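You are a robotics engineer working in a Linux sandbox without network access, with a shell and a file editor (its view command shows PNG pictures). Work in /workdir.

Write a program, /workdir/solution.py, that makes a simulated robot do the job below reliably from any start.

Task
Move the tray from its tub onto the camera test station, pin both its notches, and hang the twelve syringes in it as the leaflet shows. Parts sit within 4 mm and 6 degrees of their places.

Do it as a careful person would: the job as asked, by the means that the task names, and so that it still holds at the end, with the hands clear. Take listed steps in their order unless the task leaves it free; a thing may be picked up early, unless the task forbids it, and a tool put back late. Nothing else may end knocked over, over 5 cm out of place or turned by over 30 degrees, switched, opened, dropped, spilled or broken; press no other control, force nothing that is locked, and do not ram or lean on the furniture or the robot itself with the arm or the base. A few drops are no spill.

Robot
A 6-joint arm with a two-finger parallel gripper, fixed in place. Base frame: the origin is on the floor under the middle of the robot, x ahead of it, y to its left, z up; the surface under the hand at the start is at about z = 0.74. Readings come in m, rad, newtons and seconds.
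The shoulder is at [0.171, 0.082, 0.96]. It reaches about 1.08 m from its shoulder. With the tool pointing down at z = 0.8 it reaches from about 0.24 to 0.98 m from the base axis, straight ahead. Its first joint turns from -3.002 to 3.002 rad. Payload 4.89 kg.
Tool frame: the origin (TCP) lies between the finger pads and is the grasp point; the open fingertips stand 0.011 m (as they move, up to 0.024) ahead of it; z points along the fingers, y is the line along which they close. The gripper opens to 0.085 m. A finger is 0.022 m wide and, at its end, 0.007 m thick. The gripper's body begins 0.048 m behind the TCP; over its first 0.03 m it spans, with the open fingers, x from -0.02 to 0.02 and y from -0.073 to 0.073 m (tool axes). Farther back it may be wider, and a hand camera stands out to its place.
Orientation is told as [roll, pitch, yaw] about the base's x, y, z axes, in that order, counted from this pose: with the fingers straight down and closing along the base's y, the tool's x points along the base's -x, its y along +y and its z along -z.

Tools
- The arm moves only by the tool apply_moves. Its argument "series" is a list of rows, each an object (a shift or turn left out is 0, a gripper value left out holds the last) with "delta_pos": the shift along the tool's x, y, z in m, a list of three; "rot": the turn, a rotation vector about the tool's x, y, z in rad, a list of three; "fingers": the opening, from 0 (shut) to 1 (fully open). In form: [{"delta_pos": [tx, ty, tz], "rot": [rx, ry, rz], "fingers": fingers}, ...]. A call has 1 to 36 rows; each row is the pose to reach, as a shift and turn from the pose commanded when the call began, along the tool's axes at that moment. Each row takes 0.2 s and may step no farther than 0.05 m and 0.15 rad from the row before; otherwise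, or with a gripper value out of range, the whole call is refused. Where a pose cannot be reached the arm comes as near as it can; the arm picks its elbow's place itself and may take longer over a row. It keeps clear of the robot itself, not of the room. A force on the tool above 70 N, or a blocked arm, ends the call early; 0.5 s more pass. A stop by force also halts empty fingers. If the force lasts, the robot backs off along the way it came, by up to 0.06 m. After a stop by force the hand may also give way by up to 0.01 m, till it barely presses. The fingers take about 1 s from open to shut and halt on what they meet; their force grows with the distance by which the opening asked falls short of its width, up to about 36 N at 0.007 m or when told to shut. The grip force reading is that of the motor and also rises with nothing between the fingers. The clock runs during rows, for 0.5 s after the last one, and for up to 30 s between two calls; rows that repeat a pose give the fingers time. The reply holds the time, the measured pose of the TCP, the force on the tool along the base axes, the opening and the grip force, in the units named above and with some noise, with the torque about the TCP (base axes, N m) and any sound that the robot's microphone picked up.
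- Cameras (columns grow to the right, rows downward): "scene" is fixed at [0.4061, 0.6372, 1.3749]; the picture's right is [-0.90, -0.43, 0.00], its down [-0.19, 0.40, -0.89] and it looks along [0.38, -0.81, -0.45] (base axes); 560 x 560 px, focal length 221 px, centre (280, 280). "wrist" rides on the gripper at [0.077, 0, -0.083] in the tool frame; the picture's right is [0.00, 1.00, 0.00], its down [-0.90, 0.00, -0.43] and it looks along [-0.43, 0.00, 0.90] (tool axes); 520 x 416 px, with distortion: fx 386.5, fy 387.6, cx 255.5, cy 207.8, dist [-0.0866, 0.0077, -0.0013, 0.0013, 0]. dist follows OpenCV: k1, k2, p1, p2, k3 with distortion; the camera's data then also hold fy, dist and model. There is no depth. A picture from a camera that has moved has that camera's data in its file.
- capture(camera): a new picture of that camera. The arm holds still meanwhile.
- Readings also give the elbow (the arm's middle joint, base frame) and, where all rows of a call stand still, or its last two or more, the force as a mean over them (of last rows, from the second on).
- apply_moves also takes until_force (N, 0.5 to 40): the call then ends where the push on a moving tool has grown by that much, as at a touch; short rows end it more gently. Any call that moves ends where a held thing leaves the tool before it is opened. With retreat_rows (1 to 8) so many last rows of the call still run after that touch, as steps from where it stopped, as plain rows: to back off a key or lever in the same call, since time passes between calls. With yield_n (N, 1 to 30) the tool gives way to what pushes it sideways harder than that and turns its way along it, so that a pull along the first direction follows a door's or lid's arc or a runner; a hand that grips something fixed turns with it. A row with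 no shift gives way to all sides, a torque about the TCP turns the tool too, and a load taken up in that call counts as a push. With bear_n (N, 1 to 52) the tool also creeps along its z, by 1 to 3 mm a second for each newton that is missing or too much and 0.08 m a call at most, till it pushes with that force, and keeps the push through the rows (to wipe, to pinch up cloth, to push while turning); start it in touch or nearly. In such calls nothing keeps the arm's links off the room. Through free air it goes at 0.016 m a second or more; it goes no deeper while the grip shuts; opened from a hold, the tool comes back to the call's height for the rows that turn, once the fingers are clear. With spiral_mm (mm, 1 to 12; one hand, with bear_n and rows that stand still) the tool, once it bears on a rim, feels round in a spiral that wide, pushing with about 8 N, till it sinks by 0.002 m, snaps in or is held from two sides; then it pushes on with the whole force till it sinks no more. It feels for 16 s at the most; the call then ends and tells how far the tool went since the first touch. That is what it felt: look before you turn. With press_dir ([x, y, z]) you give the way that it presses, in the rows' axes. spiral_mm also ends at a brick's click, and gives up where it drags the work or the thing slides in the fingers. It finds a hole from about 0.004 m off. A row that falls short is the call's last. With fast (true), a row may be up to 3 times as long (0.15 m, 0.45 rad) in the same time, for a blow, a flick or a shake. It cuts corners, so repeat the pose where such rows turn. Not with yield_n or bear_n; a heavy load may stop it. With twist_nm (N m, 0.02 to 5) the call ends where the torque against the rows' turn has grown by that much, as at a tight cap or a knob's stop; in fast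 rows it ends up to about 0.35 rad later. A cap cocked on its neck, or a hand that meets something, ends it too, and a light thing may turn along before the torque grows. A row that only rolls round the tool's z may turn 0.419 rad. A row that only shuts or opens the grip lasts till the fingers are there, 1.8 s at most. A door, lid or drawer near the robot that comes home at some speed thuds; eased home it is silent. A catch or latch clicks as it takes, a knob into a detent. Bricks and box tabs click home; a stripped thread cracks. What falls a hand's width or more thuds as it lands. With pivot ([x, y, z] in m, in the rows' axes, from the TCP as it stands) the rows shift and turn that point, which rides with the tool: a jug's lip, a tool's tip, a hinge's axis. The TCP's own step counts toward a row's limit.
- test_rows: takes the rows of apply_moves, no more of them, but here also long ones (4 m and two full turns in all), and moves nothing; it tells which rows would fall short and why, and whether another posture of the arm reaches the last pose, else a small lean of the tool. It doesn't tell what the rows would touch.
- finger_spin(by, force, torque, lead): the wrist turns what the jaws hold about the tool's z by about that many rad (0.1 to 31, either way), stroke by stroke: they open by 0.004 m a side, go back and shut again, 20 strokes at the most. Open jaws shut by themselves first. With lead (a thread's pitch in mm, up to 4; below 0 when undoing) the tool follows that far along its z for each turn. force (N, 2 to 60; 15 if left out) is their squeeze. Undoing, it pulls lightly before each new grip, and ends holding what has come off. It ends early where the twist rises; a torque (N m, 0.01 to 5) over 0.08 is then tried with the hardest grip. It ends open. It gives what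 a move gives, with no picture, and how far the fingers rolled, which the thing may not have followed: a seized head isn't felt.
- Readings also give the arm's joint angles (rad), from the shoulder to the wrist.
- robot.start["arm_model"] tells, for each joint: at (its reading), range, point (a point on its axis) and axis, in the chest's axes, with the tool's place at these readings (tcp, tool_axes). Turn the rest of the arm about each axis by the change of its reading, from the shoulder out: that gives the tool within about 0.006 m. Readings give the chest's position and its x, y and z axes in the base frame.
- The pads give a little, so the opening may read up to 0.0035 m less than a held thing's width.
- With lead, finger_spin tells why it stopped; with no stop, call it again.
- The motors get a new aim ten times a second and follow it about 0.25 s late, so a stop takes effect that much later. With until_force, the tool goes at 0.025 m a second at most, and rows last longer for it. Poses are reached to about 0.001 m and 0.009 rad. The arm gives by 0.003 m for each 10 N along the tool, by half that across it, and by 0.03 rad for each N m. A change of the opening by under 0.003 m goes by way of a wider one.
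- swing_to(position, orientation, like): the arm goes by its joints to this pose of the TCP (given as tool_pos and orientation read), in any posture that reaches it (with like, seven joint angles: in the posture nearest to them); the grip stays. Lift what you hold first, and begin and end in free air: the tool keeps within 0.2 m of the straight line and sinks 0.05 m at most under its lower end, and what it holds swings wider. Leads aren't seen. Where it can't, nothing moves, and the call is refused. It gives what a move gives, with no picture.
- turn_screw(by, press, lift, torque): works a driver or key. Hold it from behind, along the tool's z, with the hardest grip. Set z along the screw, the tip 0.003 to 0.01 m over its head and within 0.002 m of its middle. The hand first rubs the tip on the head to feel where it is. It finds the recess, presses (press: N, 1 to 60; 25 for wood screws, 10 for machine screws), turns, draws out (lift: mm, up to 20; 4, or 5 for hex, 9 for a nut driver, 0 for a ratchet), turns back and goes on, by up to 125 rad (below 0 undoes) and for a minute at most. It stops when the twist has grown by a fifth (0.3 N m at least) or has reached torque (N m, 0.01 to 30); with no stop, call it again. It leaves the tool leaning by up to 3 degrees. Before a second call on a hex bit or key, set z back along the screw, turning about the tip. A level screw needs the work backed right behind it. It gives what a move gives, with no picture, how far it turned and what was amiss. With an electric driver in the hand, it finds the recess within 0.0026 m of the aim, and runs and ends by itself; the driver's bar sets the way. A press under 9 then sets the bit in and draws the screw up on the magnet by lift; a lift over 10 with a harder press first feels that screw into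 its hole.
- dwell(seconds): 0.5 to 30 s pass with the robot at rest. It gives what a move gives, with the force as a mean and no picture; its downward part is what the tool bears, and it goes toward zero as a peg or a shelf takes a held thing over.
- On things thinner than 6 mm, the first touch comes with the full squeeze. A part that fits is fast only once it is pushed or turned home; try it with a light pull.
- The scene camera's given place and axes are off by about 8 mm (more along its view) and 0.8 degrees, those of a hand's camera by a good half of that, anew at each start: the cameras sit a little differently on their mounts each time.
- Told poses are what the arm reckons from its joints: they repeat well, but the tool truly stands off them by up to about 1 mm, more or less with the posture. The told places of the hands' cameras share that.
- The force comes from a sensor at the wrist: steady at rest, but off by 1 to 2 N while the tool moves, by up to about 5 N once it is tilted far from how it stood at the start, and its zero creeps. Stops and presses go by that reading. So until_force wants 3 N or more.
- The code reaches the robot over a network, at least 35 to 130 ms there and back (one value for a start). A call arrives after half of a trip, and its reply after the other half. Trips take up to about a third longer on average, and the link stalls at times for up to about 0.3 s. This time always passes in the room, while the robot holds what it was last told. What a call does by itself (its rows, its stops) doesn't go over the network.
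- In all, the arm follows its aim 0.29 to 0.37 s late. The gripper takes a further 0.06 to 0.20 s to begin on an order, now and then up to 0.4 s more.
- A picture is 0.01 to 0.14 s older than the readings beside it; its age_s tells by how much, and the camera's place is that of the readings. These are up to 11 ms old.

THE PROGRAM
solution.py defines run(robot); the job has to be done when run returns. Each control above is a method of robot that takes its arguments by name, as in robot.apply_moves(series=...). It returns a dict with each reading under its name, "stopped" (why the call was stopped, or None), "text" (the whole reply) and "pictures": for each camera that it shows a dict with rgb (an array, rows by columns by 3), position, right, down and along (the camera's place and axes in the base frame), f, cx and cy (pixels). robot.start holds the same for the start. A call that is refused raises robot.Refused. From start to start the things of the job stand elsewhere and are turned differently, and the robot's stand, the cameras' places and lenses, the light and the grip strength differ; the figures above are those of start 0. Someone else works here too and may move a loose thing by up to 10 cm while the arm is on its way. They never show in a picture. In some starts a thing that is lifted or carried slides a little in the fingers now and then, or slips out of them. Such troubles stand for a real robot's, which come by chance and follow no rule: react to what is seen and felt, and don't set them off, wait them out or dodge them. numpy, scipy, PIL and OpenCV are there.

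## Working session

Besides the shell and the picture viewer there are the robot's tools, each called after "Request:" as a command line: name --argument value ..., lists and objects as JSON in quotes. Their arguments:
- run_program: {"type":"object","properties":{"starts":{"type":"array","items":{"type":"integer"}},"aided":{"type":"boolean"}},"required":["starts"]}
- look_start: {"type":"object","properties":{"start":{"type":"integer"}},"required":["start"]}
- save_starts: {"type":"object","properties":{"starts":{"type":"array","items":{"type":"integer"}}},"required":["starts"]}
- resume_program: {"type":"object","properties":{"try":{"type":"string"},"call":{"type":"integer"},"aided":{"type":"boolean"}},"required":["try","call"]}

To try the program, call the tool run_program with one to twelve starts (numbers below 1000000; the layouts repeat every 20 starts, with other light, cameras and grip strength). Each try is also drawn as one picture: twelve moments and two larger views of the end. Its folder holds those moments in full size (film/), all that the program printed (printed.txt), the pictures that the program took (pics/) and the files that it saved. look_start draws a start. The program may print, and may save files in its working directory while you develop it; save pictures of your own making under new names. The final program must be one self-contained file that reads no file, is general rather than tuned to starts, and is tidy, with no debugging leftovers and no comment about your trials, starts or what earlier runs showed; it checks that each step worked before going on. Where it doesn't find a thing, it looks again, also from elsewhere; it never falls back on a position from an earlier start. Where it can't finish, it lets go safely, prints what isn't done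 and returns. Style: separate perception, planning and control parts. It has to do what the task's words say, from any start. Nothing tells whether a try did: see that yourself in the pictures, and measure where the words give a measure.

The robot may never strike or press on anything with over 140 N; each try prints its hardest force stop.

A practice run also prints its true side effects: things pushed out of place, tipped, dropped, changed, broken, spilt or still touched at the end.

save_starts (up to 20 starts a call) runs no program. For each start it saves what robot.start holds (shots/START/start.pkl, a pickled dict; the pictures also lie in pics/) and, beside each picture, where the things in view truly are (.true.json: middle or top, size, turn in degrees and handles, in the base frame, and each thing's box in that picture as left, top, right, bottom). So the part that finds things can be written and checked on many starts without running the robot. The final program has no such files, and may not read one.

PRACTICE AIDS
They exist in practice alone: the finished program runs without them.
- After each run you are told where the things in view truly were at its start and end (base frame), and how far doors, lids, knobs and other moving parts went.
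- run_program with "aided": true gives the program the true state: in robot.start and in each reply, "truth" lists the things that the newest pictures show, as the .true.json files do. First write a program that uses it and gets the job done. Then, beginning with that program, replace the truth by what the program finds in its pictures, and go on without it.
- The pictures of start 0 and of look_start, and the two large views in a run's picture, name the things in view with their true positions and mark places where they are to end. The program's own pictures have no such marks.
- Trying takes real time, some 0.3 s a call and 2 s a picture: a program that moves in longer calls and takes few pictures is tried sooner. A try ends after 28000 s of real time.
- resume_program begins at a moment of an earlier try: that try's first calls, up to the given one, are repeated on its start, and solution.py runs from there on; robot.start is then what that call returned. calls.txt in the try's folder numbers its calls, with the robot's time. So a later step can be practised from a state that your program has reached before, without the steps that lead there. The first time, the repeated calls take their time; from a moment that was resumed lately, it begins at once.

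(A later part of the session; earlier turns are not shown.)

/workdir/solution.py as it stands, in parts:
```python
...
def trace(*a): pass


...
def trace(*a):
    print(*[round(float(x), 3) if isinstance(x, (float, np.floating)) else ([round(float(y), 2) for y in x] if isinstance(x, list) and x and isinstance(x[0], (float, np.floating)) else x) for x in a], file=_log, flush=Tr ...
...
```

```bash
cd /workdir; cat dev/p1_perception.py | head -420
```

```text
# ======================================================================================
# Perception
# ======================================================================================
# An outline is an array with a row for each edge point of a thing, in the thing's frame:
# place, direction along the edge, outward direction, and how the inside differs from the outside.

LIGHTER, DARKER, MORE_VIVID, DIFFERENT = range(4)


def arc(centre, radius, contrast, middle=0.0, span=2 * np.pi, count=24):
    angle = middle + span * ((np.arange(count) + 0.5) / count - 0.5)
    outward = np.stack([np.cos(angle), np.sin(angle), 0 * angle], 1)
    return np.c_[centre + radius * outward, np.cross(UP, outward), outward, np.full(count, contrast)]


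def line(start, end, outward, contrast, count=16):
    rest = np.r_[unit(np.subtract(end, start)), outward, contrast]
    return np.c_[np.linspace(start, end, count), np.tile(rest, (count, 1))]


def flanks(low, high, radius, facing, contrast, count=8):
    """The two sides of an upright cylinder, seen from the bearing `facing`."""
    side = np.array([-np.sin(facing), np.cos(facing), 0])
    return np.vstack([line(s * radius * side + low * UP, s * radius * side + high * UP, s * side,
                           contrast, count) for s in (1, -1)])


def tray_outline(_eye=None):
    return np.vstack([arc(nest, radius, contrast, count=16) for nest in NESTS
                      for radius, contrast in ((0.0076, DARKER), (0.0096, LIGHTER))])


def station_outline(_eye=None):
    edges = [arc(hole, 0.0055, DARKER) for hole in PIN_HOLES]
    for s in (1, -1):
        edges += [arc((x, s * 0.1032, 0), 0.002, DARKER, count=8) for x in (-0.1284, 0.1284)]
        edges += [line((-0.055, s * 0.114, 0), (0.055, s * 0.114, 0), (0, s, 0), LIGHTER),
                  line((-0.1, s * 0.0922, 0), (0.1, s * 0.0922, 0), (0, s, 0), DARKER, 24),
                  line((s * 0.106, -0.085, 0), (s * 0.106, 0.085, 0), (s, 0, 0), DIFFERENT),
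                  line((s * 0.14, -0.11, 0), (s * 0.14, 0.11, 0), (s, 0, 0), DIFFERENT)]
        edges += [line((x, s * 0.0922, 0), (x * 1.25, s * 0.0922, 0), (0, s, 0), DARKER, 6)
                  for x in (-0.11, 0.11)]
    return np.vstack(edges)


def standing_syringe_outline(eye):
    facing = np.arctan2(eye[1], eye[0])
    return np.vstack([arc(CAP_TOP * UP, CAP_RADIUS, MORE_VIVID, facing + np.pi, np.pi, 14),
                      arc((CAP_TOP - 0.002) * UP, CAP_RADIUS, MORE_VIVID, facing, np.pi, 14),
                      arc(0.0022 * UP, 0.0115, LIGHTER)])


def standing_pin_outline(eye):
    facing = np.arctan2(eye[1], eye[0])
    return np.vstack([arc((KNOB_TOP - 0.0009) * UP, 0.0074, MORE_VIVID, facing + np.pi, 140 * DEG, 20),
                      arc(0.0083 * UP, KNOB_RADIUS, MORE_VIVID, facing, 130 * DEG, 20),
                      arc(0.0086 * UP, 0.0116, DIFFERENT, facing, 110 * DEG, 14),
                      flanks(0.014, 0.034, KNOB_RADIUS, facing, DIFFERENT)])


def held_pin_outline(eye):
    facing = np.arctan2(eye[1], eye[0])
    return np.vstack([arc(0.0363 * UP, 0.0075, MORE_VIVID, facing + np.pi, 140 * DEG, 20),
                      arc(0.0067 * UP, KNOB_RADIUS, MORE_VIVID, facing, 130 * DEG, 14),
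                      arc(0.0070 * UP, 0.0114, MORE_VIVID, facing, 80 * DEG, 14),
                      arc(0.0010 * UP, 0.0115, DIFFERENT, facing, 110 * DEG, 14),
                      arc(PIN_TIP * UP, 0.0047, DIFFERENT, facing, 150 * DEG, 14),
                      flanks(0.014, 0.034, KNOB_RADIUS, facing, DIFFERENT, 6)])


def held_syringe_outline(eye):
    facing = np.arctan2(eye[1], eye[0])
    return np.vstack([arc(0.0448 * UP, CAP_RADIUS, MORE_VIVID, facing + np.pi, 170 * DEG, 16),
                      arc(0.0456 * UP, 0.0086, DIFFERENT, facing, 100 * DEG, 8),
                      arc(0.0428 * UP, 0.0089, DIFFERENT, facing, 170 * DEG, 16),
                      arc(0.0015 * UP, 0.0052, MORE_VIVID, facing, 170 * DEG, 16),
                      arc(-0.0002 * UP, 0.0115, DIFFERENT, facing, 110 * DEG, 14),
                      arc(-0.0775 * UP, 0.0037, MORE_VIVID, facing, 150 * DEG, 14)])


def rack_outline(eye):
    parts = [standing_syringe_outline(eye - slot) for slot in RACK_SYRINGES]
    for part, slot in zip(parts, RACK_SYRINGES):
        part[:, :3] += slot
    return np.vstack(parts)


Kind = namedtuple("Kind", "name top tip width grip_height standing_outline held_outline")
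PIN = Kind("pin", KNOB_TOP, PIN_TIP, 2 * KNOB_RADIUS, 0.033, standing_pin_outline, held_pin_outline)
SYRINGE = Kind("syringe", CAP_TOP, SYRINGE_TIP, 0.015, 0.0268,
               standing_syringe_outline, held_syringe_outline)


class Body:
    """A pose to be estimated. `slack` is how far it may be off: along and about its own x, y, z."""

    def __init__(self, pose, outline=None, slack=(0.01, 0.01, 0.01, 0, 0, 0.1)):
        self.pose, self.outline = pose, outline
        self.slack = np.maximum(slack, 1e-6)
        self.moved = np.zeros(6)

    def nudge(self, step):
        self.pose = self.pose @ frame(step[:3], step[3:])
        self.moved += step


def camera_mount():
    """The error of the hand camera's told place, before it is calibrated."""
    return Body(np.eye(4), slack=(0.006, 0.006, 0.015, 0.01, 0.01, 0.01))


class View:
    """A picture of the hand camera, with its geometry and its colours sorted."""

    def __init__(self, picture, mount, tool, opening):
        self.mount, self.tool = mount, tool
        axes = np.transpose([picture["right"], picture["down"], picture["along"]])
        self.told = frame(picture["position"], Rotation.from_matrix(axes).as_rotvec())
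        self.focal = np.array([picture["f"], picture.get("fy", picture["f"])])
        self.centre = np.array([picture["cx"], picture["cy"]])
        self.distortion = np.array(picture.get("dist", np.zeros(5)), float)
        self.rgb = cv2.GaussianBlur(np.asarray(picture["rgb"], np.float32), (0, 0), 0.7)
        self.layers = np.dstack([self.rgb, np.ptp(self.rgb, axis=2)])
        red, green, blue = np.moveaxis(self.rgb, 2, 0)
        tints = np.dstack([red - np.maximum(green, blue), green - np.maximum(red, blue),
                           blue - np.maximum(red, green), np.minimum(red, green) - blue])
        self.colour = np.where(tints.max(2) > 0.22 * (self.rgb.max(2) + 15), tints.argmax(2), -1)
        self.vivid = cv2.dilate((self.colour >= 0).astype(np.uint8), np.ones((5, 5)))
        self.clear = self._clear_of_fingers(opening)

    @property
    def pose(self):
        return self.told @ self.mount.pose

    def _clear_of_fingers(self, opening):
        clear = np.zeros(self.colour.shape, np.uint8)
        clear[4:-4, 4:-4] = 1
        tip = fingertip_reach(opening)
        for side in (1, -1):
            for section in (((tip, 0.009), (-0.014, 0.017)), ((-0.002, 0.017), (-0.03, 0.04))):
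                corners = [(x, side * max(opening / 2 + y, -x), z) for z, width in section
                           for x in (-0.012, 0.012) for y in (0.0012, width)]
                hull = cv2.convexHull(self.project(apply(self.tool, corners)).astype(np.int32))
                cv2.fillConvexPoly(clear, hull, 0)
        return clear

    def project(self, points):
        local = apply(inv(self.pose), points)
        x, y = np.moveaxis(np.clip(local[..., :2] / np.maximum(local[..., 2:], 1e-3), -1.5, 1.5), -1, 0)
        k1, k2, p1, p2, k3 = self.distortion
        r2 = x * x + y * y
        gain = 1 + r2 * (k1 + r2 * (k2 + r2 * k3))
        bent = np.stack([x * gain + 2 * p1 * x * y + p2 * (r2 + 2 * x * x),
                         y * gain + 2 * p2 * x * y + p1 * (r2 + 2 * y * y)], -1)
        return bent * self.focal + self.centre

    def rays(self, pixels):
        bent = ((np.reshape(pixels, (-1, 2)) - self.centre) / self.focal).reshape(-1, 1, 2)
        flat = cv2.undistortPoints(bent, np.eye(3), self.distortion).reshape(-1, 2)
        return unit(np.c_[flat, np.ones(len(flat))] @ self.pose[:3, :3].T)

    def on_plane(self, pixels, z):
        rays, eye = self.rays(pixels), self.pose[:3, 3]
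        return eye + rays * ((z - eye[2]) / np.minimum(rays[:, 2:], -0.05))

    def scale_at(self, point):
        """Pixels per metre."""
        return self.focal[0] / max(apply(inv(self.pose), point)[2], 0.02)

    def edge_pixels(self, pose, outline):
        """Where the outline's points should show, and their outward normals in the picture."""
        places = outline[..., :3]
        pixels = self.project(apply(pose, places))
        along = self.project(apply(pose, places + 1e-4 * outline[..., 3:6])) - pixels
        outward = self.project(apply(pose, places + 1e-4 * outline[..., 6:9])) - pixels
        normals = unit(along[..., ::-1] * (1, -1))
        return pixels, normals * np.sign((normals * outward).sum(-1, keepdims=True))


def sample(image, pixels, smooth=True):
    flat = np.asarray(pixels, np.float32).reshape(-1, 2)
    padded = np.resize(flat, (-(-len(flat) // 256), 256, 2))
    values = cv2.remap(image, padded, None, cv2.INTER_LINEAR if smooth else cv2.INTER_NEAREST)
    return values.reshape(-1, *image.shape[2:])[:len(flat)].reshape(np.shape(pixels)[:-1] + image.shape[2:])


def match_edges(view, body, reach):
    """Looks `reach` pixels to either side of the body's outline for its edges.

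    Returns the matched points, their pixels and normals, and the number of points in sight.
    """
    outline = body.outline(apply(inv(body.pose), view.pose[:3, 3]))
    pixels, normals = view.edge_pixels(body.pose, outline)
    contrast = outline[:, 9].astype(int)
    hidden = (sample(view.vivid, pixels, False) > 0) & np.isin(contrast, (LIGHTER, DARKER))
    seen = (sample(view.clear, pixels, False) > 0) & ~hidden
    steps = np.arange(-reach - 1, reach + 1.01, 0.25)
    profiles = sample(view.layers, pixels[:, None] + steps[:, None] * normals[:, None])
    slope = 4 * gaussian_filter1d(profiles, 1.5, axis=1, order=1, mode="nearest")
    grey = slope[..., :3].mean(2)
    rows = np.arange(len(pixels))
    response = np.stack([-grey, grey, -slope[..., 3], norm(slope[..., :3], axis=2) / 1.7])[contrast, rows]
    best = np.argmax(response[:, 4:-4] * (1 - 0.3 * (steps[4:-4] / reach) ** 2), 1) + 4
    for _ in range(3):
        best = np.clip(best + np.sign(response[rows, best + 1] - response[rows, best - 1]).astype(int)
                       * (np.maximum(response[rows, best + 1], response[rows, best - 1]) > response[rows, best]),
                       3, len(steps) - 4)
    before, peak, after = (response[rows, best + k] for k in (-1, 0, 1))
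    offset = steps[best] + 0.125 * (before - after) / np.minimum(before - 2 * peak + after, -1e-6)
    found = seen & (peak >= before) & (peak >= after) & (peak > 2.5)
    return outline[found, :3], (pixels + offset[:, None] * normals)[found], normals[found], seen.sum()


def adjust(matches, bodies):
    """Moves the bodies (the camera's mount may be one) so that the matched points fit best."""
    columns = {id(body): slice(6 * k, 6 * k + 6) for k, body in enumerate(bodies)}
    stiffness = np.concatenate([body.slack for body in bodies]) ** -2
    for _ in range(5):
        system = np.diag(stiffness)
        pull = stiffness * np.concatenate([body.moved for body in bodies])
        for view, body, points, pixels, normals in matches:
            if not len(points):
                continue
            relative = inv(view.pose) @ body.pose
            local = apply(relative, points)
            miss = ((view.project(apply(body.pose, points)) - pixels) * normals).sum(1)
            across = normals * view.focal / local[:, 2:]
            slope = np.c_[across, -(across * local[:, :2]).sum(1) / local[:, 2]]
            jacobian = np.zeros((len(points), len(stiffness)))
            own = slope @ relative[:3, :3]
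            jacobian[:, columns[id(body)]] = np.c_[own, np.cross(points, own)]
            if id(view.mount) in columns:
                jacobian[:, columns[id(view.mount)]] = -np.c_[slope, np.cross(local, slope)]
            spread = max(0.5, 2 * np.median(np.abs(miss)))
            weight = 0.5 / (spread ** 2 + miss ** 2)
            system += jacobian.T @ (weight[:, None] * jacobian)
            pull += jacobian.T @ (weight * miss)
        step = -np.linalg.solve(system, pull)
        for body in bodies:
            body.nudge(step[columns[id(body)]])


def fit(sightings, reaches=(3, 2, 1.5), calibrate=False):
    """Fits each body to the edges in its views; `sightings` holds pairs of view and body."""
    bodies = list({id(body): body for _, body in sightings}.values())
    if calibrate:
        bodies.append(sightings[0][0].mount)
    for reach in reaches:
        adjust([(view, body, *match_edges(view, body, reach)[:3]) for view, body in sightings], bodies)


def support(view, body):
    """The share of the body's outline in sight that has an edge right on it."""
    points, pixels, normals, in_sight = match_edges(view, body, 2)
    if in_sight < 20 or not len(points):
        return 0.0
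    miss = ((view.project(apply(body.pose, points)) - pixels) * normals).sum(1)
    tolerance = max(1.0, 0.0004 * view.scale_at(body.pose[:3, 3]))
    return (np.abs(miss) < tolerance).sum() / in_sight


def refine(view, outline, pose, slack, reaches=(5, 3, 2)):
    """The pose near a given one at which an outline fits a view best, and its support there."""
    body = Body(pose, outline, slack)
    fit([(view, body)], reaches)
    return body.pose, support(view, body)


def edge_directions(image, blur):
    """Two layers that hold twice the bearing of the edge at each pixel, faint edges counting less."""
    gx, gy = (cv2.Sobel(image, cv2.CV_32F, k, 1 - k, scale=1 / 8) for k in (1, 0))
    strength = (gx * gx + gy * gy).mean(2, keepdims=True) + 16
    field = np.dstack([(gx * gx - gy * gy).mean(2), (2 * gx * gy).mean(2)]) / strength
    return cv2.GaussianBlur(field, (0, 0), blur)


def doubled(normals):
    x, y = normals[..., 0], normals[..., 1]
    return np.stack([x * x - y * y, 2 * x * y], -1)


def search_level(view, outline, z, cell=0.0015, extent=0.33):
    """The level pose at height z, with any yaw, at which an outline matches a view best."""
    top = outline[0, 2]
    middle = view.on_plane(view.centre, z + top)[0]
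    axis = np.arange(-extent, extent, cell)
    ground = middle + np.stack([*np.meshgrid(axis, axis), np.zeros((len(axis),) * 2)], -1)
    pixels = view.project(ground)
    field = edge_directions(sample(view.rgb, pixels), 0.9)
    field *= cv2.erode(sample(view.clear, pixels, False), np.ones((5, 5)))[..., None]
    half = int(norm(outline[:, :2], axis=1).max() / cell) + 2
    size = (cv2.getOptimalDFTSize(len(axis) + half),) * 2
    spectrum = np.fft.fft2(field[..., 0] + 1j * field[..., 1], size)
    best_score, best_pose = -1.0, None
    for yaw in np.arange(0, np.pi, 2 * DEG):
        turned = level((0, 0, 0), yaw)
        column, row = np.round(apply(turned, outline[:, :3])[:, :2] / cell).astype(int).T
        kernel = np.zeros(size, np.complex64)
        np.add.at(kernel, (row, column), doubled(apply(turned, outline[:, 6:9])) @ (1, 1j))
        scores = np.fft.ifft2(spectrum * np.fft.fft2(kernel).conj()).real[:len(axis), :len(axis)]
        peak = np.unravel_index(scores.argmax(), scores.shape)
        if scores[peak] / len(outline) > best_score:
            best_score, best_pose = scores[peak] / len(outline), level(ground[peak] - top * UP, yaw)
    return best_pose, best_score


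def search_poses(view, outline, poses, count):
    """The few of many poses at which an outline matches a view best."""
    field = edge_directions(view.rgb, 2.0) * view.clear[..., None]
    poses = np.reshape(poses, (-1, 4, 4))
    placed = np.concatenate([np.einsum("kij,nj->kni", poses[:, :3, :3], outline[:, c:c + 3])
                             for c in (0, 3, 6)], -1)
    placed[..., :3] += poses[:, None, :3, 3]
    pixels, normals = view.edge_pixels(np.eye(4), placed)
    return poses[np.argsort((sample(field, pixels) * doubled(normals)).sum((1, 2)))[-count:]]


def find_heads(view, z):
    """The coloured heads of upright pins and syringes: their pixels and colour numbers."""
    pixels, colours = [], []
    for colour in range(len(COLOURS)):
        mask = (view.colour == colour).astype(np.uint8)
        depth = cv2.GaussianBlur(cv2.distanceTransform(mask, cv2.DIST_L2, 5), (0, 0), 1.0)
        count, labels = cv2.connectedComponents(mask)
        for label in np.flatnonzero(np.bincount(labels.ravel(), minlength=count)[1:] > 40) + 1:
            blob = np.where(labels == label, depth, 0)
            rows, columns = np.nonzero(blob > blob.max() - 0.8)
            pixel = np.array([columns.mean(), rows.mean()])
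            radius = (blob.max() + 1) / view.scale_at(view.on_plane(pixel, z)[0])
            if 0.0055 < radius < 0.0115:
                pixels.append(pixel)
                colours.append(colour)
    return np.reshape(pixels, (-1, 2)), np.array(colours, int)


def find_rack(view, bench):
    """The rack's rough pose, with the slots and pixels of the syringe caps that gave it, or None."""
    top = bench + RACK_TOP
    pixels, colours = find_heads(view, top + CAP_TOP)
    if len(pixels) < 9:
        return None
    is_pin = colours == COLOURS.index("yellow")
    spots = np.where(is_pin, view.on_plane(pixels, top + 0.025)[:, :2] @ (1, 1j),
                     view.on_plane(pixels, top + CAP_TOP)[:, :2] @ (1, 1j))
    slots = np.vstack([RACK_SYRINGES, RACK_PINS])[:, :2] @ (1, 1j)
    wrong_kind = (np.arange(len(slots)) >= len(RACK_SYRINGES))[:, None] != is_pin
    best = None
    for a, b in itertools.permutations(np.flatnonzero(~is_pin), 2):
        for first, second in itertools.combinations(slots[:len(RACK_SYRINGES)], 2):
            turn = (spots[b] - spots[a]) / (second - first)
            if abs(second - first) < 0.1 or not 0.87 < abs(turn) < 1.15:
                continue
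            gaps = np.abs((spots[a] + (slots - first) * turn)[:, None] - spots) + wrong_kind
            score = np.maximum(1 - (gaps.min(1) / 0.012) ** 2, 0).sum()
            if best is None or score > best[0]:
                best = score, spots[a] - first * turn, np.angle(turn), gaps
    if best is None:
        return None
    _, origin, yaw, gaps = best
    matched = gaps.min(1) < 0.01
    caps = np.flatnonzero(matched[:len(RACK_SYRINGES)])
    if len(caps) < 8 or not matched[len(RACK_SYRINGES):].any():
        return None
    return level((origin.real, origin.imag, top), yaw), caps, pixels[gaps.argmin(1)[caps]]


def cap_matches(view, rack, slots, pixels):
    """Cap centres in the form that `adjust` takes."""
    points = np.repeat(RACK_SYRINGES[slots] + (CAP_TOP - 0.001) * UP, 2, 0)
    return view, rack, points, np.repeat(pixels, 2, 0), np.tile(np.eye(2), (len(slots), 1))


def colour_at(view, point, radius=0.004):
    """The colour that covers a small level disc round a point, or None."""
    pixels = view.project(np.vstack([arc(point, r, 0, count=12)[:, :3] for r in (radius, radius / 2)]))
    if not sample(view.clear, pixels, False).all():
        return None
    colour, count = Counter(sample(view.colour.astype(np.int16), pixels, False)).most_common(1)[0]
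    return COLOURS[colour] if colour >= 0 and count > 0.7 * len(pixels) else None


def standing_part(view, kind, seat):
    """The pose and colour of the part that stands in a seat; the colour is None if none shows."""
    pose, share = refine(view, kind.standing_outline, seat, (0.003, 0.003, 0.0005, 0.01, 0.01, 0))
    return pose, colour_at(view, apply(pose, (kind.top - 0.001) * UP)) if share > 0.5 else None


def slides_in_fingers(tool, pose, sideways):
    """Poses that a held thing may have slid down to; with `sideways`, also shifted and swung between the pads."""
    pad = tool @ frame((0, 0, 0.005))
    moves = itertools.product(np.arange(-0.006, 0.0061, 0.0015), range(-20, 21, 2)) if sideways else [(0, 0)]
    turned = [pad @ frame((x, 0, 0), (0, swing * DEG, 0)) @ inv(pad) @ pose for x, swing in moves]
    return [frame(-drop * UP) for drop in np.arange(-0.004, 0.034, 0.001)] @ np.array(turned)[:, None]


def held_pose(view, outline, expected):
    """The pose of the thing in the fingers, which may have slid, or None if it doesn't show."""
    shape = outline(apply(inv(expected), view.pose[:3, 3]))
    best, to_beat = None, 0.45
    for sideways, count, slack in ((False, 2, (0.0004, 0.001, 0.001, 0.004, 0.003, 0.003)),
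                                   (True, 20, (0.002, 0.001, 0.002, 0.02, 0.03, 0.02))):
        slides = slides_in_fingers(view.tool, expected, sideways)
        guesses = search_poses(view, shape[::1 + len(shape) // 200], slides, count)
        pose, share = max((refine(view, outline, guess, slack) for guess in guesses), key=lambda fitted: fitted[1])
        if share > to_beat:
            best, to_beat = pose, share + 0.1
        if share > 0.8:
            break
    if best is not None: trace('held', (inv(expected) @ best)[:3, 3] * 1000, turn_of(inv(expected) @ best) / DEG, to_beat - 0.1, best[:3, 3], sideways and best is pose)
    return best


def find_tray(view, heights):
    """The tray's pose if the view shows it at about one of these heights, or None."""
    guess, score = max((search_level(view, tray_outline(), z) for z in heights), key=lambda found: found[1])
    pose, share = refine(view, tray_outline, guess, (0.01, 0.01, 0.01, 0.05, 0.05, 0.1), (3, 2, 1.5))
    trace('tray', score, pose[:3, 3], yaw_of(pose) / DEG, tilt_of(pose) / DEG, share)
    return pose if score > 0.2 and share > 0.45 else None
```

```bash
cd /workdir; sed -n 420,470p dev/p1_perception.py; cat dev/p2_planning.py dev/p3_control.py
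```

```text
def match_nest_grid(dots, left, right):
    """The pixels of the 24 nests in a drawing with its pins at `left` and `right`, or None."""
    grid = NESTS[:, :2] / norm(PIN_HOLES[1] - PIN_HOLES[0])
    across, span = right - left, norm(right - left)
    guesses = np.array([(left + right) / 2 + grid @ [across, shear * across + squash * across[::-1] * (1, -1)]
                        for shear in np.arange(-0.6, 0.61, 0.075) for squash in np.arange(0.55, 1.3, 0.06)])
    gaps = norm(guesses[:, :, None] - dots, axis=3)
    places = guesses[np.minimum(gaps.min(2), 0.06 * span).sum(1).argmin()]
    for tolerance in (0.06 * span, 0.04 * span, 1.2 + 0.008 * span):
        gaps = norm(places[:, None] - dots, axis=2)
        close = gaps.min(1) < tolerance
        mapping = cv2.findHomography(grid[close], dots[gaps.argmin(1)[close]])[0] if close.sum() > 15 else None
        if mapping is None:
            return None
        places = cv2.perspectiveTransform(grid[None], mapping)[0]
    return places if close.all() else None


def read_leaflet(view, rightward):
    """Reads the leaflet's plan view: {nest number: colour}, or None if it isn't wholly legible.

    The plan is a grid of 24 dots between the two yellow pins. `rightward` is the direction,
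    in the base frame, in which the text roughly runs.
    """
    darkest = np.log(view.rgb.min(2) + 25)
    blobs = cv2.GaussianBlur(darkest, (0, 0), 4.0) - cv2.GaussianBlur(darkest, (0, 0), 1.8)
    dots = np.argwhere((blobs == maximum_filter(blobs, 7)) & (blobs > 0.1) & (view.clear > 0))[:, ::-1] * 1.0
    yellow = (view.colour == COLOURS.index("yellow")).astype(np.uint8)
    _, _, stats, centres = cv2.connectedComponentsWithStats(yellow)
    pins = centres[(stats[:, cv2.CC_STAT_AREA] > 8) & (stats[:, cv2.CC_STAT_AREA] < 400)]
    for left, right in itertools.permutations(pins if len(dots) >= len(NESTS) else [], 2):
        runs_right = unit(np.diff(view.rays([left, right]), axis=0))[0] @ rightward > 0.5
        places = match_nest_grid(dots, left, right) if runs_right and 45 < norm(right - left) < 260 else None
        if places is None:
            continue
        paper = np.median(sample(view.rgb, (places[::2] + places[1::2]) / 2), 0)
        inks = sample(cv2.GaussianBlur(view.rgb, (0, 0), 0.8), places) / paper
        strength = (inks.max(1) - np.median(inks, 1)) / (inks.max(1) + 0.1)
        filled = np.flatnonzero(strength > 0.2).tolist()
        if len(filled) == len(RACK_SYRINGES) == (strength > 0.1).sum():
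            return {nest: COLOURS[inks[nest].argmax()] for nest in filled}
    return None
# ======================================================================================
# Planning
# ======================================================================================

def steps_between(start, goal, pace, turn_pace=0.09):
    """Poses along a straight line that ease in and out, at most `pace` apart."""
    turn = turn_of(inv(start) @ goal)
    count = int(1.5 * max(distance(start, goal) / pace, norm(turn) / turn_pace)) + 1
    shares = np.arange(1, count + 1) / count
    return [shifted(start @ frame(turn=s * turn), s * (goal[:3, 3] - start[:3, 3]))
            for s in shares ** 2 * (3 - 2 * shares)]


def viewing_pose(target, stand_off, heading, slant):
    """The tool pose from which the camera looks at a target, `slant` off the vertical."""
    pose = tool_pose((0, 0, 0), heading, slant - CAMERA_SLANT)
    gaze = apply(level((0, 0, 0), heading), (np.sin(slant), 0, -np.cos(slant)))
    return shifted(pose, target - stand_off * gaze - apply(pose, CAMERA_PLACE))


def route_over(start, goal, height):
    """Up to a safe height, across, and down."""
    corners = [at_height(pose, height) for pose in (start, goal) if pose[2, 3] < height - 0.003]
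    return corners + [goal]


class Reach:
    """Tells from the arm's model whether the tool can follow a route."""

    LEAST_ELBOW_BEND = 0.35

    def __init__(self, start, tool):
        model = start["arm_model"]
        self.used = [k for k, axis in enumerate(model["axis"]) if norm(axis) > 0.5]
        chest = np.transpose(start["chest axes"])
        self.rest, self.tool = np.array(model["at"])[self.used], tool
        self.points = np.array(model["point"])[self.used] @ chest.T + start["chest position"]
        self.axes = unit(np.array(model["axis"])[self.used] @ chest.T)
        self.low, self.high = (np.array(model["range"])[self.used] + (0.05, -0.05)).T
        self.low[2] = self.LEAST_ELBOW_BEND

    def _forward(self, joints):
        chain, points, axes = np.eye(4), [], []
        turns = Rotation.from_rotvec(self.axes * (joints - self.rest)[:, None]).as_matrix()
        for point, axis, turn in zip(self.points, self.axes, turns):
            points.append(apply(chain, point))
            axes.append(chain[:3, :3] @ axis)
            chain = chain @ np.block([[turn, (point - turn @ point)[:, None]], [np.zeros(3), 1]])
        pose = chain @ self.tool
        return pose, np.c_[np.cross(axes, pose[:3, 3] - points), 0.3 * np.array(axes)].T

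    def _solve(self, joints, goal):
        for _ in range(15):
            pose, jacobian = self._forward(joints)
            miss = np.r_[goal[:3, 3] - pose[:3, 3], 0.3 * turn_of(goal @ inv(pose))]
            if norm(miss) < 3e-4:
                return joints
            step = jacobian.T @ np.linalg.solve(jacobian @ jacobian.T + 1e-5 * np.eye(6), miss)
            joints = np.clip(joints + step * min(1, 0.5 / np.abs(step).max()), self.low, self.high)
        return None

    def allows(self, joint_readings, route):
        joints = np.array(joint_readings)[self.used]
        pose = self._forward(joints)[0]
        for goal in route:
            for step in steps_between(pose, goal, 0.25, 0.8):
                joints = self._solve(joints, step)
                if joints is None:
                    return False
            pose = goal
        return True


def fin_grips():
    """Tool poses in the tray's frame that grip its fin, the most upright and central first.

    A leaning hand reaches farther; it leans so that its camera is on the upper side.
    """
    leans = [0, -10, -15, -20, -25, -30, -35, -40, 10, 20]
    choices = [(0.0, lean) for lean in leans]
    choices += [(offset, lean) for offset in (0.0, 0.01, 0.02) for lean in (-45, -50, -55)]
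    for offset, lean in choices:
        for heading in (np.pi, 0):
            pose = tool_pose((0, 0, 0), heading, lean * DEG)
            lowest_corner = apply(pose, [(x, 0, fingertip_reach(0)) for x in (-0.011, 0.011)])[:, 2].min()
            pad = apply(pose, (0, 0, 0.012))
            yield shifted(pose, (-pad[0] - offset * np.sign(pose[0, 2]), 0, NEST_TOP - lowest_corner))


def part_grips(kind):
    """Tool poses in the frame of a pin or syringe that grip its head, the most upright first."""
    return [tool_pose((0, 0, kind.grip_height), 0, lean * DEG) for lean in (0, 10, 15, 20, 25)]


class Seat:
    """A hole in the rack, station or tray: the colour of the part in it, and the one that belongs there."""

    def __init__(self, kind, holder, place, name="the rack", wanted=None):
        self.kind, self.holder, self.place, self.name, self.wanted = kind, holder, place, name, wanted
        self.colour = None

    @property
    def is_lacking(self):
        return self.wanted not in (None, self.colour)

    def pose(self, heading):
        return level(apply(self.holder.pose, self.place), heading)


def next_transfer(seats):
    """The source and target of the next part to be moved, in the seats' order; None when all is in place."""
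    target = next((seat for seat in seats if seat.is_lacking), None)
    if target is None:
        return None
    if target.colour:
        return target, next(seat for seat in seats if seat.kind is target.kind and not seat.colour)
    for source in seats:
        if source.colour == target.wanted != source.wanted:
            return source, target
    raise Setback(f"no {target.wanted} {target.kind.name} stands ready")


# ======================================================================================
# Control
# ======================================================================================

class Arm:
    """Moves the tool to poses in the base frame and keeps the latest readings."""

    ROWS_PER_CALL = 32

    def __init__(self, robot):
        self.robot = robot
        self.mount = camera_mount()
        self.is_shut = False
        self._note(robot.start)
        self.reach = Reach(robot.start, self.pose)

    def _note(self, reply):
        turn = Rotation.from_euler("xyz", reply["orientation"]).as_rotvec()
        self.pose = frame(reply["tool_pos"], turn) @ tool_pose((0, 0, 0), 0)
        self.opening, self.joints = reply["width"], reply["joint angles"]

    def _send(self, rows, **options):
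        try:
            reply = self.robot.apply_moves(series=rows, **options)
        except self.robot.Refused as refusal:
            raise Setback(f"a move was refused: {refusal}") from refusal
        self._note(reply)
        self.is_shut = rows[0]["fingers"] == 0 if "fingers" in rows[0] else self.is_shut
        return reply["stopped"]

    def can_follow(self, route):
        return self.reach.allows(self.joints, route)

    def move(self, *route, pace=0.045, opening=None, touch=None):
        """Follows a route. With `touch` (N) it ends at a contact, and tells whether there was one."""
        poses = [self.pose]
        for goal in route:
            poses += steps_between(poses[-1], goal, pace) + [goal]
        options = {"until_force": touch} if touch else {}
        for first in range(0, len(poses) - 1, self.ROWS_PER_CALL):
            steps = [inv(poses[first]) @ pose for pose in poses[first + 1:first + 1 + self.ROWS_PER_CALL]]
            rows = [{"delta_pos": step[:3, 3].tolist(), "rot": turn_of(step).tolist()} for step in steps]
            if opening is not None:
                rows[0]["fingers"] = opening / FULL_OPENING
            stopped = self._send(rows, **options)
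            if stopped and touch and "as much as was asked" in stopped:
                return True
            if stopped:
                raise Setback(stopped)
        if distance(self.pose, poses[-1]) > 0.006:
            raise Setback("the arm fell short of its goal")
        return False

    def feel(self, goal):
        """Goes gently towards a goal, and tells whether it touched something on the way."""
        return self.move(goal, pace=0.007, touch=5)

    def set_fingers(self, opening):
        self._send([{"fingers": opening / FULL_OPENING}])

    def grasp(self, width):
        self.set_fingers(0)
        if abs(self.opening - width) > 0.004:
            raise Setback("the fingers didn't shut on the right thing")

    def release(self):
        self.set_fingers(min(self.opening + 0.013, FULL_OPENING))

    @property
    def is_holding(self):
        return self.is_shut and self.opening > 0.004

    def look(self):
        picture = self.robot.capture(camera="wrist")["pictures"]["wrist"]
        return View(picture, self.mount, self.pose, self.opening)
```

```bash
cd /workdir; cat dev/p4_job.py dev/tail.py dev/build.sh; cat dev/t2.py; ls runs | tail -30
```

```text
# ======================================================================================
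# The job
# ======================================================================================

def trace(*a): pass


class Workplace:
    """Finds the things of the job with the hand camera, and keeps what is known of them."""

    def __init__(self, arm):
        self.arm, self.bench = arm, BENCH_HEIGHT
        self.rack = self.station = self.tray = None
        self.sightings, self.pattern, self.seats = [], {}, []

    @property
    def skyline(self):
        """The top of the tallest thing on rack or station."""
        return self.bench + STATION_TOP + NEST_TOP + CAP_TOP

    @property
    def heading(self):
        """The direction from the bench's front to its back."""
        return yaw_of((self.station or self.rack).pose) + np.pi / 2

    def route_to(self, goal):
        """A way for the empty hand."""
        return route_over(self.arm.pose, goal, self.skyline + 0.04)

    def looks(self, requests):
        """Views for (target, stand-off, heading, slant in degrees), taken one by one as they are needed.

        Where the wanted pose is out of reach, the camera looks at the target more slantwise.
        """
        for target, stand_off, heading, slant in requests:
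            choices = [(heading, slant + extra) for extra in (0, 10, 20)]
            choices += [(np.arctan2(target[1], target[0]), degrees) for degrees in (20, 30, 40, 50, 58)]
            routes = (self.route_to(viewing_pose(target, stand_off, a, b * DEG)) for a, b in choices)
            route = next(filter(self.arm.can_follow, routes), None)
            if route:
                self.arm.move(*route, opening=FULL_OPENING)
                yield self.arm.look()

    def survey(self):
        self.find_rack()
        self.find_station()
        self.find_leaflet()

    def find_rack(self):
        sweep = [(apply(level((0, 0, 0), a * DEG), (r, 0, self.bench + RACK_TOP)), 0.45, a * DEG, 25)
                 for r in (0.62, 0.85) for a in (-35, -10, 15, -60, 40, 65, -85)]
        for view in itertools.chain([self.arm.look()], self.looks(sweep)):
            found = find_rack(view, self.bench)
            if found and self.calibrate_on_rack(found[0]):
                self.bench = self.rack.pose[2, 3] - RACK_TOP
                return
        raise Setback("the rack is nowhere to be seen")

    def calibrate_on_rack(self, rough):
        """Fits the rack and the camera's mount to views from several sides; tells whether they agree."""
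        self.rack, self.arm.mount = Body(rough, rack_outline, (0.03, 0.03, 0.01, 0, 0, 0.1)), camera_mount()
        middle = apply(rough, (0, 0.01, 0.02))
        views = list(self.looks((middle, stand_off, self.heading + turn * DEG, slant) for stand_off, turn, slant
                                in ((0.33, 0, 0), (0.31, -80, 22), (0.34, 0, 42), (0.31, 80, 22))))
        found = [(view, find_rack(view, self.bench)) for view in views]
        matches = [cap_matches(view, self.rack, *result[1:]) for view, result in found if result]
        if len(matches) < 2:
            return False
        adjust(matches, [self.rack, self.arm.mount])
        self.sightings = [(view, self.rack) for view in views]
        fit(self.sightings, calibrate=True)
        trace('calibrated', self.arm.mount.moved, self.rack.pose[:3, 3], yaw_of(self.rack.pose) / DEG, [support(*s) for s in self.sightings], len(matches))
        return min(support(*sighting) for sighting in self.sightings) > 0.6

    def find_station(self):
        for view in self.looks((apply(self.rack.pose, (x, 0, 0)), 0.4, self.heading, 15)
                               for x in (-0.25, -0.5, 0.25, -0.75, 0.5)):
            pose, score = search_level(view, station_outline(), self.bench + STATION_TOP)
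            if score < 0.3:
                continue
            station = Body(nearest_half_turn(pose, yaw_of(self.rack.pose)), station_outline,
                           (0.01, 0.01, 0.003, 0, 0, 0.1))
            closer = [(close, station) for close in self.looks([(pose[:3, 3], 0.32, self.heading, 10)])]
            fit([(view, station)] + closer)
            trace('station', score, station.pose[:3, 3], yaw_of(station.pose) / DEG, [support(*s) for s in closer])
            if closer and support(*closer[0]) > 0.6:
                self.station = station
                self.sightings += [(view, station)] + closer
                fit(self.sightings, (2, 1.5), calibrate=True)
                trace('calibrated', self.arm.mount.moved, self.station.pose[:3, 3], yaw_of(self.station.pose) / DEG)
                return
        raise Setback("the station is nowhere to be seen")

    def find_leaflet(self):
        for view in self.looks((apply(self.station.pose, (x, y, -0.03)), stand_off, self.heading, slant)
                               for y, stand_off, slant in ((0.27, 0.38, 32), (0.3, 0.3, 45), (0.4, 0.42, 45))
                               for x in (0.1, 0.26, -0.08, 0.42, -0.26, -0.44)):
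            self.pattern = read_leaflet(view, self.station.pose[:3, 0])
            trace('leaflet', self.pattern)
            if self.pattern:
                return
        raise Setback("no leaflet could be read")

    def find_tray(self):
        """Looks for the tray, first where it was last, till a view has it in its middle."""
        heights = [self.bench + TUB_LEDGE]
        spots = [apply(self.station.pose, (x, y, 0)) for x, y in
                 ((-0.33, 0), (-0.55, 0), (-0.4, 0.2), (0, 0), (0.5, 0), (-0.8, 0))]
        if self.tray:
            heights += [self.bench + STATION_TOP, self.bench]
            spots.insert(0, at_height(self.tray.pose, self.bench + TUB_LEDGE)[:3, 3])
        for view in self.looks((spot, 0.42, self.heading, 15) for spot in spots):
            for _ in range(3):
                pose = find_tray(view, heights)
                if pose is None:
                    break
                if norm(view.project(pose[:3, 3]) - view.centre) < 60:
                    self.tray = Body(pose, tray_outline, (0.01, 0.01, 0.01, 0.05, 0.05, 0.1))
                    return
                view = next(self.looks([(pose[:3, 3], 0.38, self.heading, 15)]), view)
        raise Setback("the tray is nowhere to be seen")

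    def confirm_tray(self):
        """Makes sure, from where the hand is, that the tray hasn't been moved."""
        pose, share = refine(self.arm.look(), tray_outline, self.tray.pose, (0.003,) * 3 + (0.02, 0.02, 0.05))
        trace('confirm', (inv(self.tray.pose) @ pose)[:3, 3] * 1000, share)
        if share < 0.55 or distance(pose, self.tray.pose) > 0.004:
            raise Setback("the tray isn't where it was")
        self.tray.pose = pose

    def check_tray_seated(self):
        """Makes sure that the tray lies flat on the station, its notches round the holes."""
        middle = apply(self.station.pose, NEST_TOP * UP)
        views = list(self.looks([(middle, 0.28, self.heading + 60 * DEG, 25), (middle, 0.27, self.heading, 10)]))
        pose = find_tray(views[-1], [self.station.pose[2, 3]]) if views else None
        if pose is None:
            raise Setback("the tray doesn't show on the station")
        self.tray = Body(nearest_half_turn(pose, yaw_of(self.station.pose)), tray_outline, self.tray.slack)
        fit(self.sightings + [(view, self.tray) for view in views], (2, 1.5), calibrate=True)
        misfit = apply(inv(self.station.pose) @ self.tray.pose, PIN_HOLES) - PIN_HOLES
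        trace('seated', misfit.ravel() * 1000, tilt_of(self.tray.pose) / DEG, self.arm.mount.moved)
        if np.abs(misfit).max() > 0.0017 or tilt_of(self.tray.pose) > DEG:
            raise Setback("the tray doesn't lie true on the station")

    def list_seats(self):
        self.seats = [Seat(PIN, self.rack, slot) for slot in RACK_PINS]
        self.seats += [Seat(SYRINGE, self.rack, slot) for slot in RACK_SYRINGES]
        self.seats += [Seat(PIN, self.station, hole, f"the {side} notch", "yellow")
                       for hole, side in zip(PIN_HOLES, ("left", "right"))]
        self.seats += [Seat(SYRINGE, self.tray, nest, f"row {k // 6 + 1}, nest {k % 6 + 1}", self.pattern.get(k))
                       for k, nest in enumerate(NESTS)]

    def follow(self, view, holder):
        """Brings a holder's place up to date from a view."""
        pose, share = refine(view, holder.outline, holder.pose, (0.002, 0.002, 0.001, 0, 0, 0.005))
        trace('local', (inv(holder.pose) @ pose)[:3, 3] * 1000, share)
        if share > 0.35:
            holder.pose = pose

    def take_stock(self):
        """Sees what stands in each seat, from more sides as long as a part is missing."""
        for seat in self.seats:
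            seat.colour = None
        for turn, slant in ((0, 3), (50, 20), (-50, 20), (0, 28)):
            for holder in (self.rack, self.tray):
                for view in self.looks([(apply(holder.pose, 0.03 * UP), 0.33, self.heading + turn * DEG, slant)]):
                    if holder is self.tray:
                        self.follow(view, holder)
                    for seat in self.seats:
                        seat.colour = seat.colour or standing_part(view, seat.kind, seat.pose(0))[1]
            trace('stock', ''.join((seat.colour or '.')[0] for seat in self.seats))
            if sum(bool(seat.colour) for seat in self.seats) == len(RACK_PINS) + len(RACK_SYRINGES):
                return


class Job:
    """The steps of the task. `grip` is the tool's pose in the frame of the thing that it holds."""

    AIMS = [(0, 0), (0, 0), (2, 0), (-2, 0), (0, 2), (0, -2), (4, 0), (-4, 0)]   # mm off a hole's middle

    def __init__(self, robot):
        self.arm = Arm(robot)
        self.place = Workplace(self.arm)
        self.grip = None

    @property
    def held(self):
        """The pose of the thing in the fingers."""
        return self.arm.pose @ inv(self.grip)

    def do(self):
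        self.persist(self.place.survey, 2)
        self.persist(self.move_tray, 6)
        self.place.list_seats()
        self.persist(self.fill_seats, 6)

    def undone(self):
        if not self.place.seats:
            return ["the tray", "the pins", "the syringes"]
        return [f"the {seat.wanted} {seat.kind.name} in {seat.name}" for seat in self.place.seats if seat.is_lacking]

    def persist(self, step, tries):
        """Does a step; after a setback it lets go and begins the step anew."""
        for _ in range(tries - 1):
            try:
                return step()
            except Setback as setback:
                trace('SETBACK', setback)
                print(f"Trying again: {setback}")
                self.let_go()
        return step()

    def let_go(self):
        """Sets down whatever the fingers hold, and draws the hand up clear."""
        arm = self.arm
        with suppress(Setback):
            if arm.is_holding:
                arm.feel(at_height(arm.pose, self.place.bench + 0.03))
                arm.release()
        with suppress(Setback):
            arm.move(at_height(arm.pose, max(arm.pose[2, 3], self.place.skyline + 0.05)), pace=0.02)

    def choose_grip(self, grips, start, goal, lift):
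        """The first grip with which the arm can take a thing from one pose to another."""
        for grip in grips:
            above, over = (at_height(pose @ grip, lift + grip[2, 3]) for pose in (start, goal))
            if self.arm.can_follow(self.place.route_to(start @ grip) + [above, over, goal @ grip]):
                return grip
        raise Setback("the arm can't reach that far")

    def watch_grip(self, outline):
        """Sees how the held thing sits in the fingers now, and returns the view."""
        view = self.arm.look()
        pose = held_pose(view, outline, self.held) if self.arm.is_holding else None
        if pose is None:
            raise Setback("the fingers have lost their hold")
        self.grip = inv(pose) @ self.arm.pose
        return view

    # ---- the tray

    def move_tray(self):
        place, arm = self.place, self.arm
        place.find_tray()
        goal = nearest_half_turn(place.station.pose, yaw_of(place.tray.pose))
        lift = goal[2, 3] + 0.047
        self.grip_fin(self.choose_grip(fin_grips(), place.tray.pose, goal, lift))
        for pose, pace in ((place.tray.pose, 0.012), (goal, 0.025)):
            place.tray.pose = pose
            arm.move(at_height(pose, lift) @ self.grip, pace=pace)
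            self.watch_grip(tray_outline)
        self.lower_tray(raised(goal, 0.018))
        self.watch_grip(tray_outline)
        self.lower_tray(raised(goal, -0.004))
        trace('set down', (inv(goal) @ arm.pose @ inv(self.grip))[:3, 3] * 1000)
        arm.release()
        place.check_tray_seated()

    def grip_fin(self, grip):
        place, arm = self.place, self.arm
        arm.move(*place.route_to(raised(place.tray.pose @ grip, 0.06)), opening=0.022)
        place.confirm_tray()
        arm.move(raised(place.tray.pose @ grip, 0.035))
        if arm.feel(place.tray.pose @ grip):
            raise Setback("the fingers met something on their way to the fin")
        place.confirm_tray()
        arm.grasp(FIN_WIDTH)
        self.grip = inv(place.tray.pose) @ arm.pose

    def lower_tray(self, goal):
        self.arm.move(at_height(goal @ self.grip, self.arm.pose[2, 3]))
        self.arm.feel(goal @ self.grip)

    # ---- pins and syringes

    def fill_seats(self):
        place = self.place
        place.take_stock()
        for source, target in iter(lambda: next_transfer(place.seats), None):
            trace(source.kind.name.upper(), target.name, source.colour)
            self.transfer(source, target)
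        place.take_stock()
        if self.undone():
            raise Setback("a part isn't in its place")

    def transfer(self, source, target):
        """Moves a part; one that won't go into its target is put back."""
        colour = source.colour
        self.pick(source, target)
        source.colour = None
        try:
            self.deliver(target, colour)
        except Setback as setback:
            trace('SETBACK in delivery', setback)
            if self.arm.is_holding:
                self.deliver(source, colour)
            raise

    def lift_for(self, kind):
        """The height at which a part clears the others, even if it slides a little."""
        return self.place.skyline + 0.017 - kind.tip

    def see_standing(self, seat, colour):
        pose, seen = standing_part(self.arm.look(), seat.kind, seat.pose(self.place.heading))
        trace('standing', (inv(seat.pose(self.place.heading)) @ pose)[:3, 3] * 1000, turn_of(inv(seat.pose(self.place.heading)) @ pose) * 1000, 1.0, seen)
        if seen != colour:
            raise Setback(f"no {colour} {seat.kind.name} shows in {seat.name}")
        return pose

    def pick(self, source, target):
        arm, kind, heading = self.arm, source.kind, self.place.heading
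        grip = self.choose_grip(part_grips(kind), source.pose(heading), target.pose(heading), self.lift_for(kind))
        arm.move(*self.place.route_to(raised(source.pose(heading) @ grip, 0.06)), opening=0.032)
        head = apply(self.see_standing(source, source.colour), kind.grip_height * UP)
        part = level(head - kind.grip_height * UP, heading)
        arm.move(raised(part @ grip, 0.042))
        if arm.feel(part @ grip):
            raise Setback(f"the fingers met something on their way to a {kind.name}")
        arm.grasp(kind.width)
        self.grip = inv(part) @ arm.pose

    def deliver(self, seat, colour):
        arm, kind, heading = self.arm, seat.kind, self.place.heading
        lift = self.lift_for(kind)
        arm.move(at_height(self.held, lift) @ self.grip, pace=0.03)
        self.watch_grip(kind.held_outline)
        arm.move(*[pose @ self.grip for pose in route_over(self.held, at_height(seat.pose(heading), lift), lift)], pace=0.035)
        self.watch_grip(kind.held_outline)
        self.insert(seat)
        arm.release()
        arm.move(raised(seat.pose(heading) @ self.grip, 0.06))
        self.see_standing(seat, colour)
        seat.colour = colour

    def insert(self, seat):
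        """Lowers the held part till it rests in a seat; where it stands on the rim, it aims anew."""
        arm, kind, heading = self.arm, seat.kind, self.place.heading
        hover = raised(seat.pose(heading), 0.008 - kind.tip)
        arm.move(at_height(hover @ self.grip, arm.pose[2, 3]))
        arm.feel(hover @ self.grip)
        for x, y in self.AIMS:
            self.place.follow(self.watch_grip(kind.held_outline), seat.holder)
            goal = seat.pose(heading) @ frame((x / 1000, y / 1000, 0))
            arm.move(raised(goal, 0.005 - kind.tip) @ self.grip)
            arm.feel(raised(goal, -0.004) @ self.grip)
            trace('inserted', True, (inv(goal) @ arm.pose @ inv(self.grip))[:3, 3] * 1000)
            if self.held[2, 3] < goal[2, 3] + 0.005:
                return
            arm.move(raised(goal, 0.008 - kind.tip) @ self.grip, pace=0.02)
        raise Setback(f"a {kind.name} won't go into {seat.name}")


def run(robot):
    job = Job(robot)
    try:
        job.do()
        print("Done: the tray is pinned on the station and holds the syringes as the leaflet shows.")
    except Setback as setback:
        job.let_go()
        print(f"Gave up: {setback}\nNot done: {'; '.join(job.undone()) or 'the last check'}")


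# ---- development tail
import sys
np.set_printoptions(precision=4, suppress=True, linewidth=200)
_log = open('log.txt', 'w')
def trace(*a):
    print(*[round(float(x), 3) if isinstance(x, (float, np.floating)) else ([round(float(y), 2) for y in x] if isinstance(x, list) and x and isinstance(x[0], (float, np.floating)) else x) for x in a], file=_log, flush=True)
class _Spy:
    def __init__(s, r):
        s.r = r; s.start = r.start; s.Refused = r.Refused; s.n = 0; s.prev = {}
        s.truth(r.start)
    def truth(s, o):
        for t in o.get('truth') or []:
            if not any(w in t['name'] for w in ('syringe', 'locating', 'wide-bore')):
                v = (t['centre'], t.get('yaw'), t.get('tilt'))
                if s.prev.get(t['name']) != v: trace('      TRUTH', 'MOVED' if t['name'] in s.prev else '', t['name'], v)
                s.prev[t['name']] = v
            elif ('syringe' in t['name'] or 'pin' in t['name']) and (t['centre'][2] > 0.845 or t.get('tilt')) or 'wide' in t['name'] and s.prev.get('w') != t['centre']:
                if 'wide' in t['name']: s.prev['w'] = t['centre']
                trace('      TRUTH', t['name'], np.array(t['centre']), t.get('yaw'), t.get('tilt'))
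    def __getattr__(s, name):
        def call(**k):
            o = getattr(s.r, name)(**k); s.n += 1
            if name == 'capture':
                trace('   #%d capture' % s.n); s.truth(o)
            elif name != 'test_rows':
                extra = [l for l in o['text'].split('\n') if 'sound' in l or 'heard' in l or 'micro' in l]
                trace('   #%d' % s.n, name, 't', o['t'], np.array(o['tool_pos']), np.array(o['orientation']), 'F', o['force'], 'w', o['width'], o['finger_force'], (o['stopped'] or '')[:150], *extra)
            return o
        return call
_run = run
def run(robot):
    _run(_Spy(robot))
import pickle
_list_seats = Workplace.list_seats
def _dump(self):
    _list_seats(self)
    pickle.dump(dict(bench=self.bench, rack=self.rack.pose, station=self.station.pose, tray=self.tray.pose, mount=self.arm.mount.pose, pattern=self.pattern, tub=getattr(self, 'tub', None)), open('state.pkl', 'wb'))
Workplace.list_seats = _dump
cd /workdir; cat dev/p0_geometry.py dev/p1_perception.py dev/p2_planning.py dev/p3_control.py dev/p4_job.py dev/tail.py > solution.py; python3 -m py_compile solution.py
import sys,time,pickle,glob,json,re,os
_n=__name__; __name__='x'
exec(open('/workdir/dev/t1.py').read())
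__name__=_n
exec(open('/workdir/dev/p2_planning.py').read())
def nums(s): return [float(x) for x in re.findall(r'-?\d+\.?\d*(?:e-?\d+)?',s)]
class Run:
    def __init__(s,d):
        s.d=d; s.L=open(d+'/log.txt').read().split('\n')
        pics=sorted(glob.glob(d+'/pics/*_wrist.png'),key=lambda f:int(os.path.basename(f).split('_')[0]))[1:]
        s.pic={}; s.open={}; s.after={}; w=0.085; k=0; s.mount=newmount(); cur=None
        for l in s.L:
            t=l.strip()
            if t.startswith('#'):
                n=int(t.split()[0][1:]); cur=None
                if 'capture' in t:
                    if k<len(pics): s.pic[n]=pics[k]
                    s.open[n]=w; k+=1; cur=n; s.after[n]=[]
                elif ' w ' in t: w=float(t.split(' w ')[1].split()[0])
            elif cur: s.after[cur].append(t)
            if t.startswith('seated'): m=nums(t)[-6:]; s.mount.pose=frame(m[:3],m[3:])
            if t.startswith('calibrated'): m=nums(t)[:6]; s.mount.pose=frame(m[:3],m[3:])
    def view(s,n):
        p=json.load(open(s.pic[n][:-3]+'json')); p['rgb']=cv2.imread(s.pic[n])[...,::-1]
        return mk(p,s.mount,s.open[n])
010_start2
010_start21
010_start22
010_start23
010_start24
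010_start25
010_start26
010_start27
010_start28
010_start29
010_start7
010_start9
011_start34
011_start36
011_start40
011_start47
012_start36
012_start40
013_start30
013_start31
013_start32
013_start33
013_start35
013_start37
013_start38
013_start39
013_start41
013_start42
013_start43
013_start44
```

```bash
cd /workdir; cat > dev/final.py <<'EOF'
import re
src=''.join(open('/workdir/dev/%s.py'%n).read() for n in ('p0_geometry','p1_perception','p2_planning','p3_control','p4_job'))
src=src.replace("def trace(*a): pass\n\n\n","\n")
out=[l for l in src.split('\n') if 'trace(' not in l]
src='\n'.join(out)
src=src.replace("except Setback as setback:\n            if self.arm.is_holding","except Setback:\n            if self.arm.is_holding")
src=re.sub(r'\n{4,}','\n\n\n',src).rstrip('\n')+'\n'
open('/workdir/solution.py','w').write(src)
compile(src,'solution.py','exec')
print(len(src.split('\n')),'lines; longest',max(map(len,src.split('\n'))))
EOF
python3 dev/final.py; python3 -m pyflakes solution.py 2>&1 | head; mkdir -p dev/v3; cp dev/p[0-4]_*.py dev/v3/; cp solution.py dev/v3_clean.py; sh dev/build.sh
```

```text
1111 lines; longest 126
python3.13: No module named pyflakes
```

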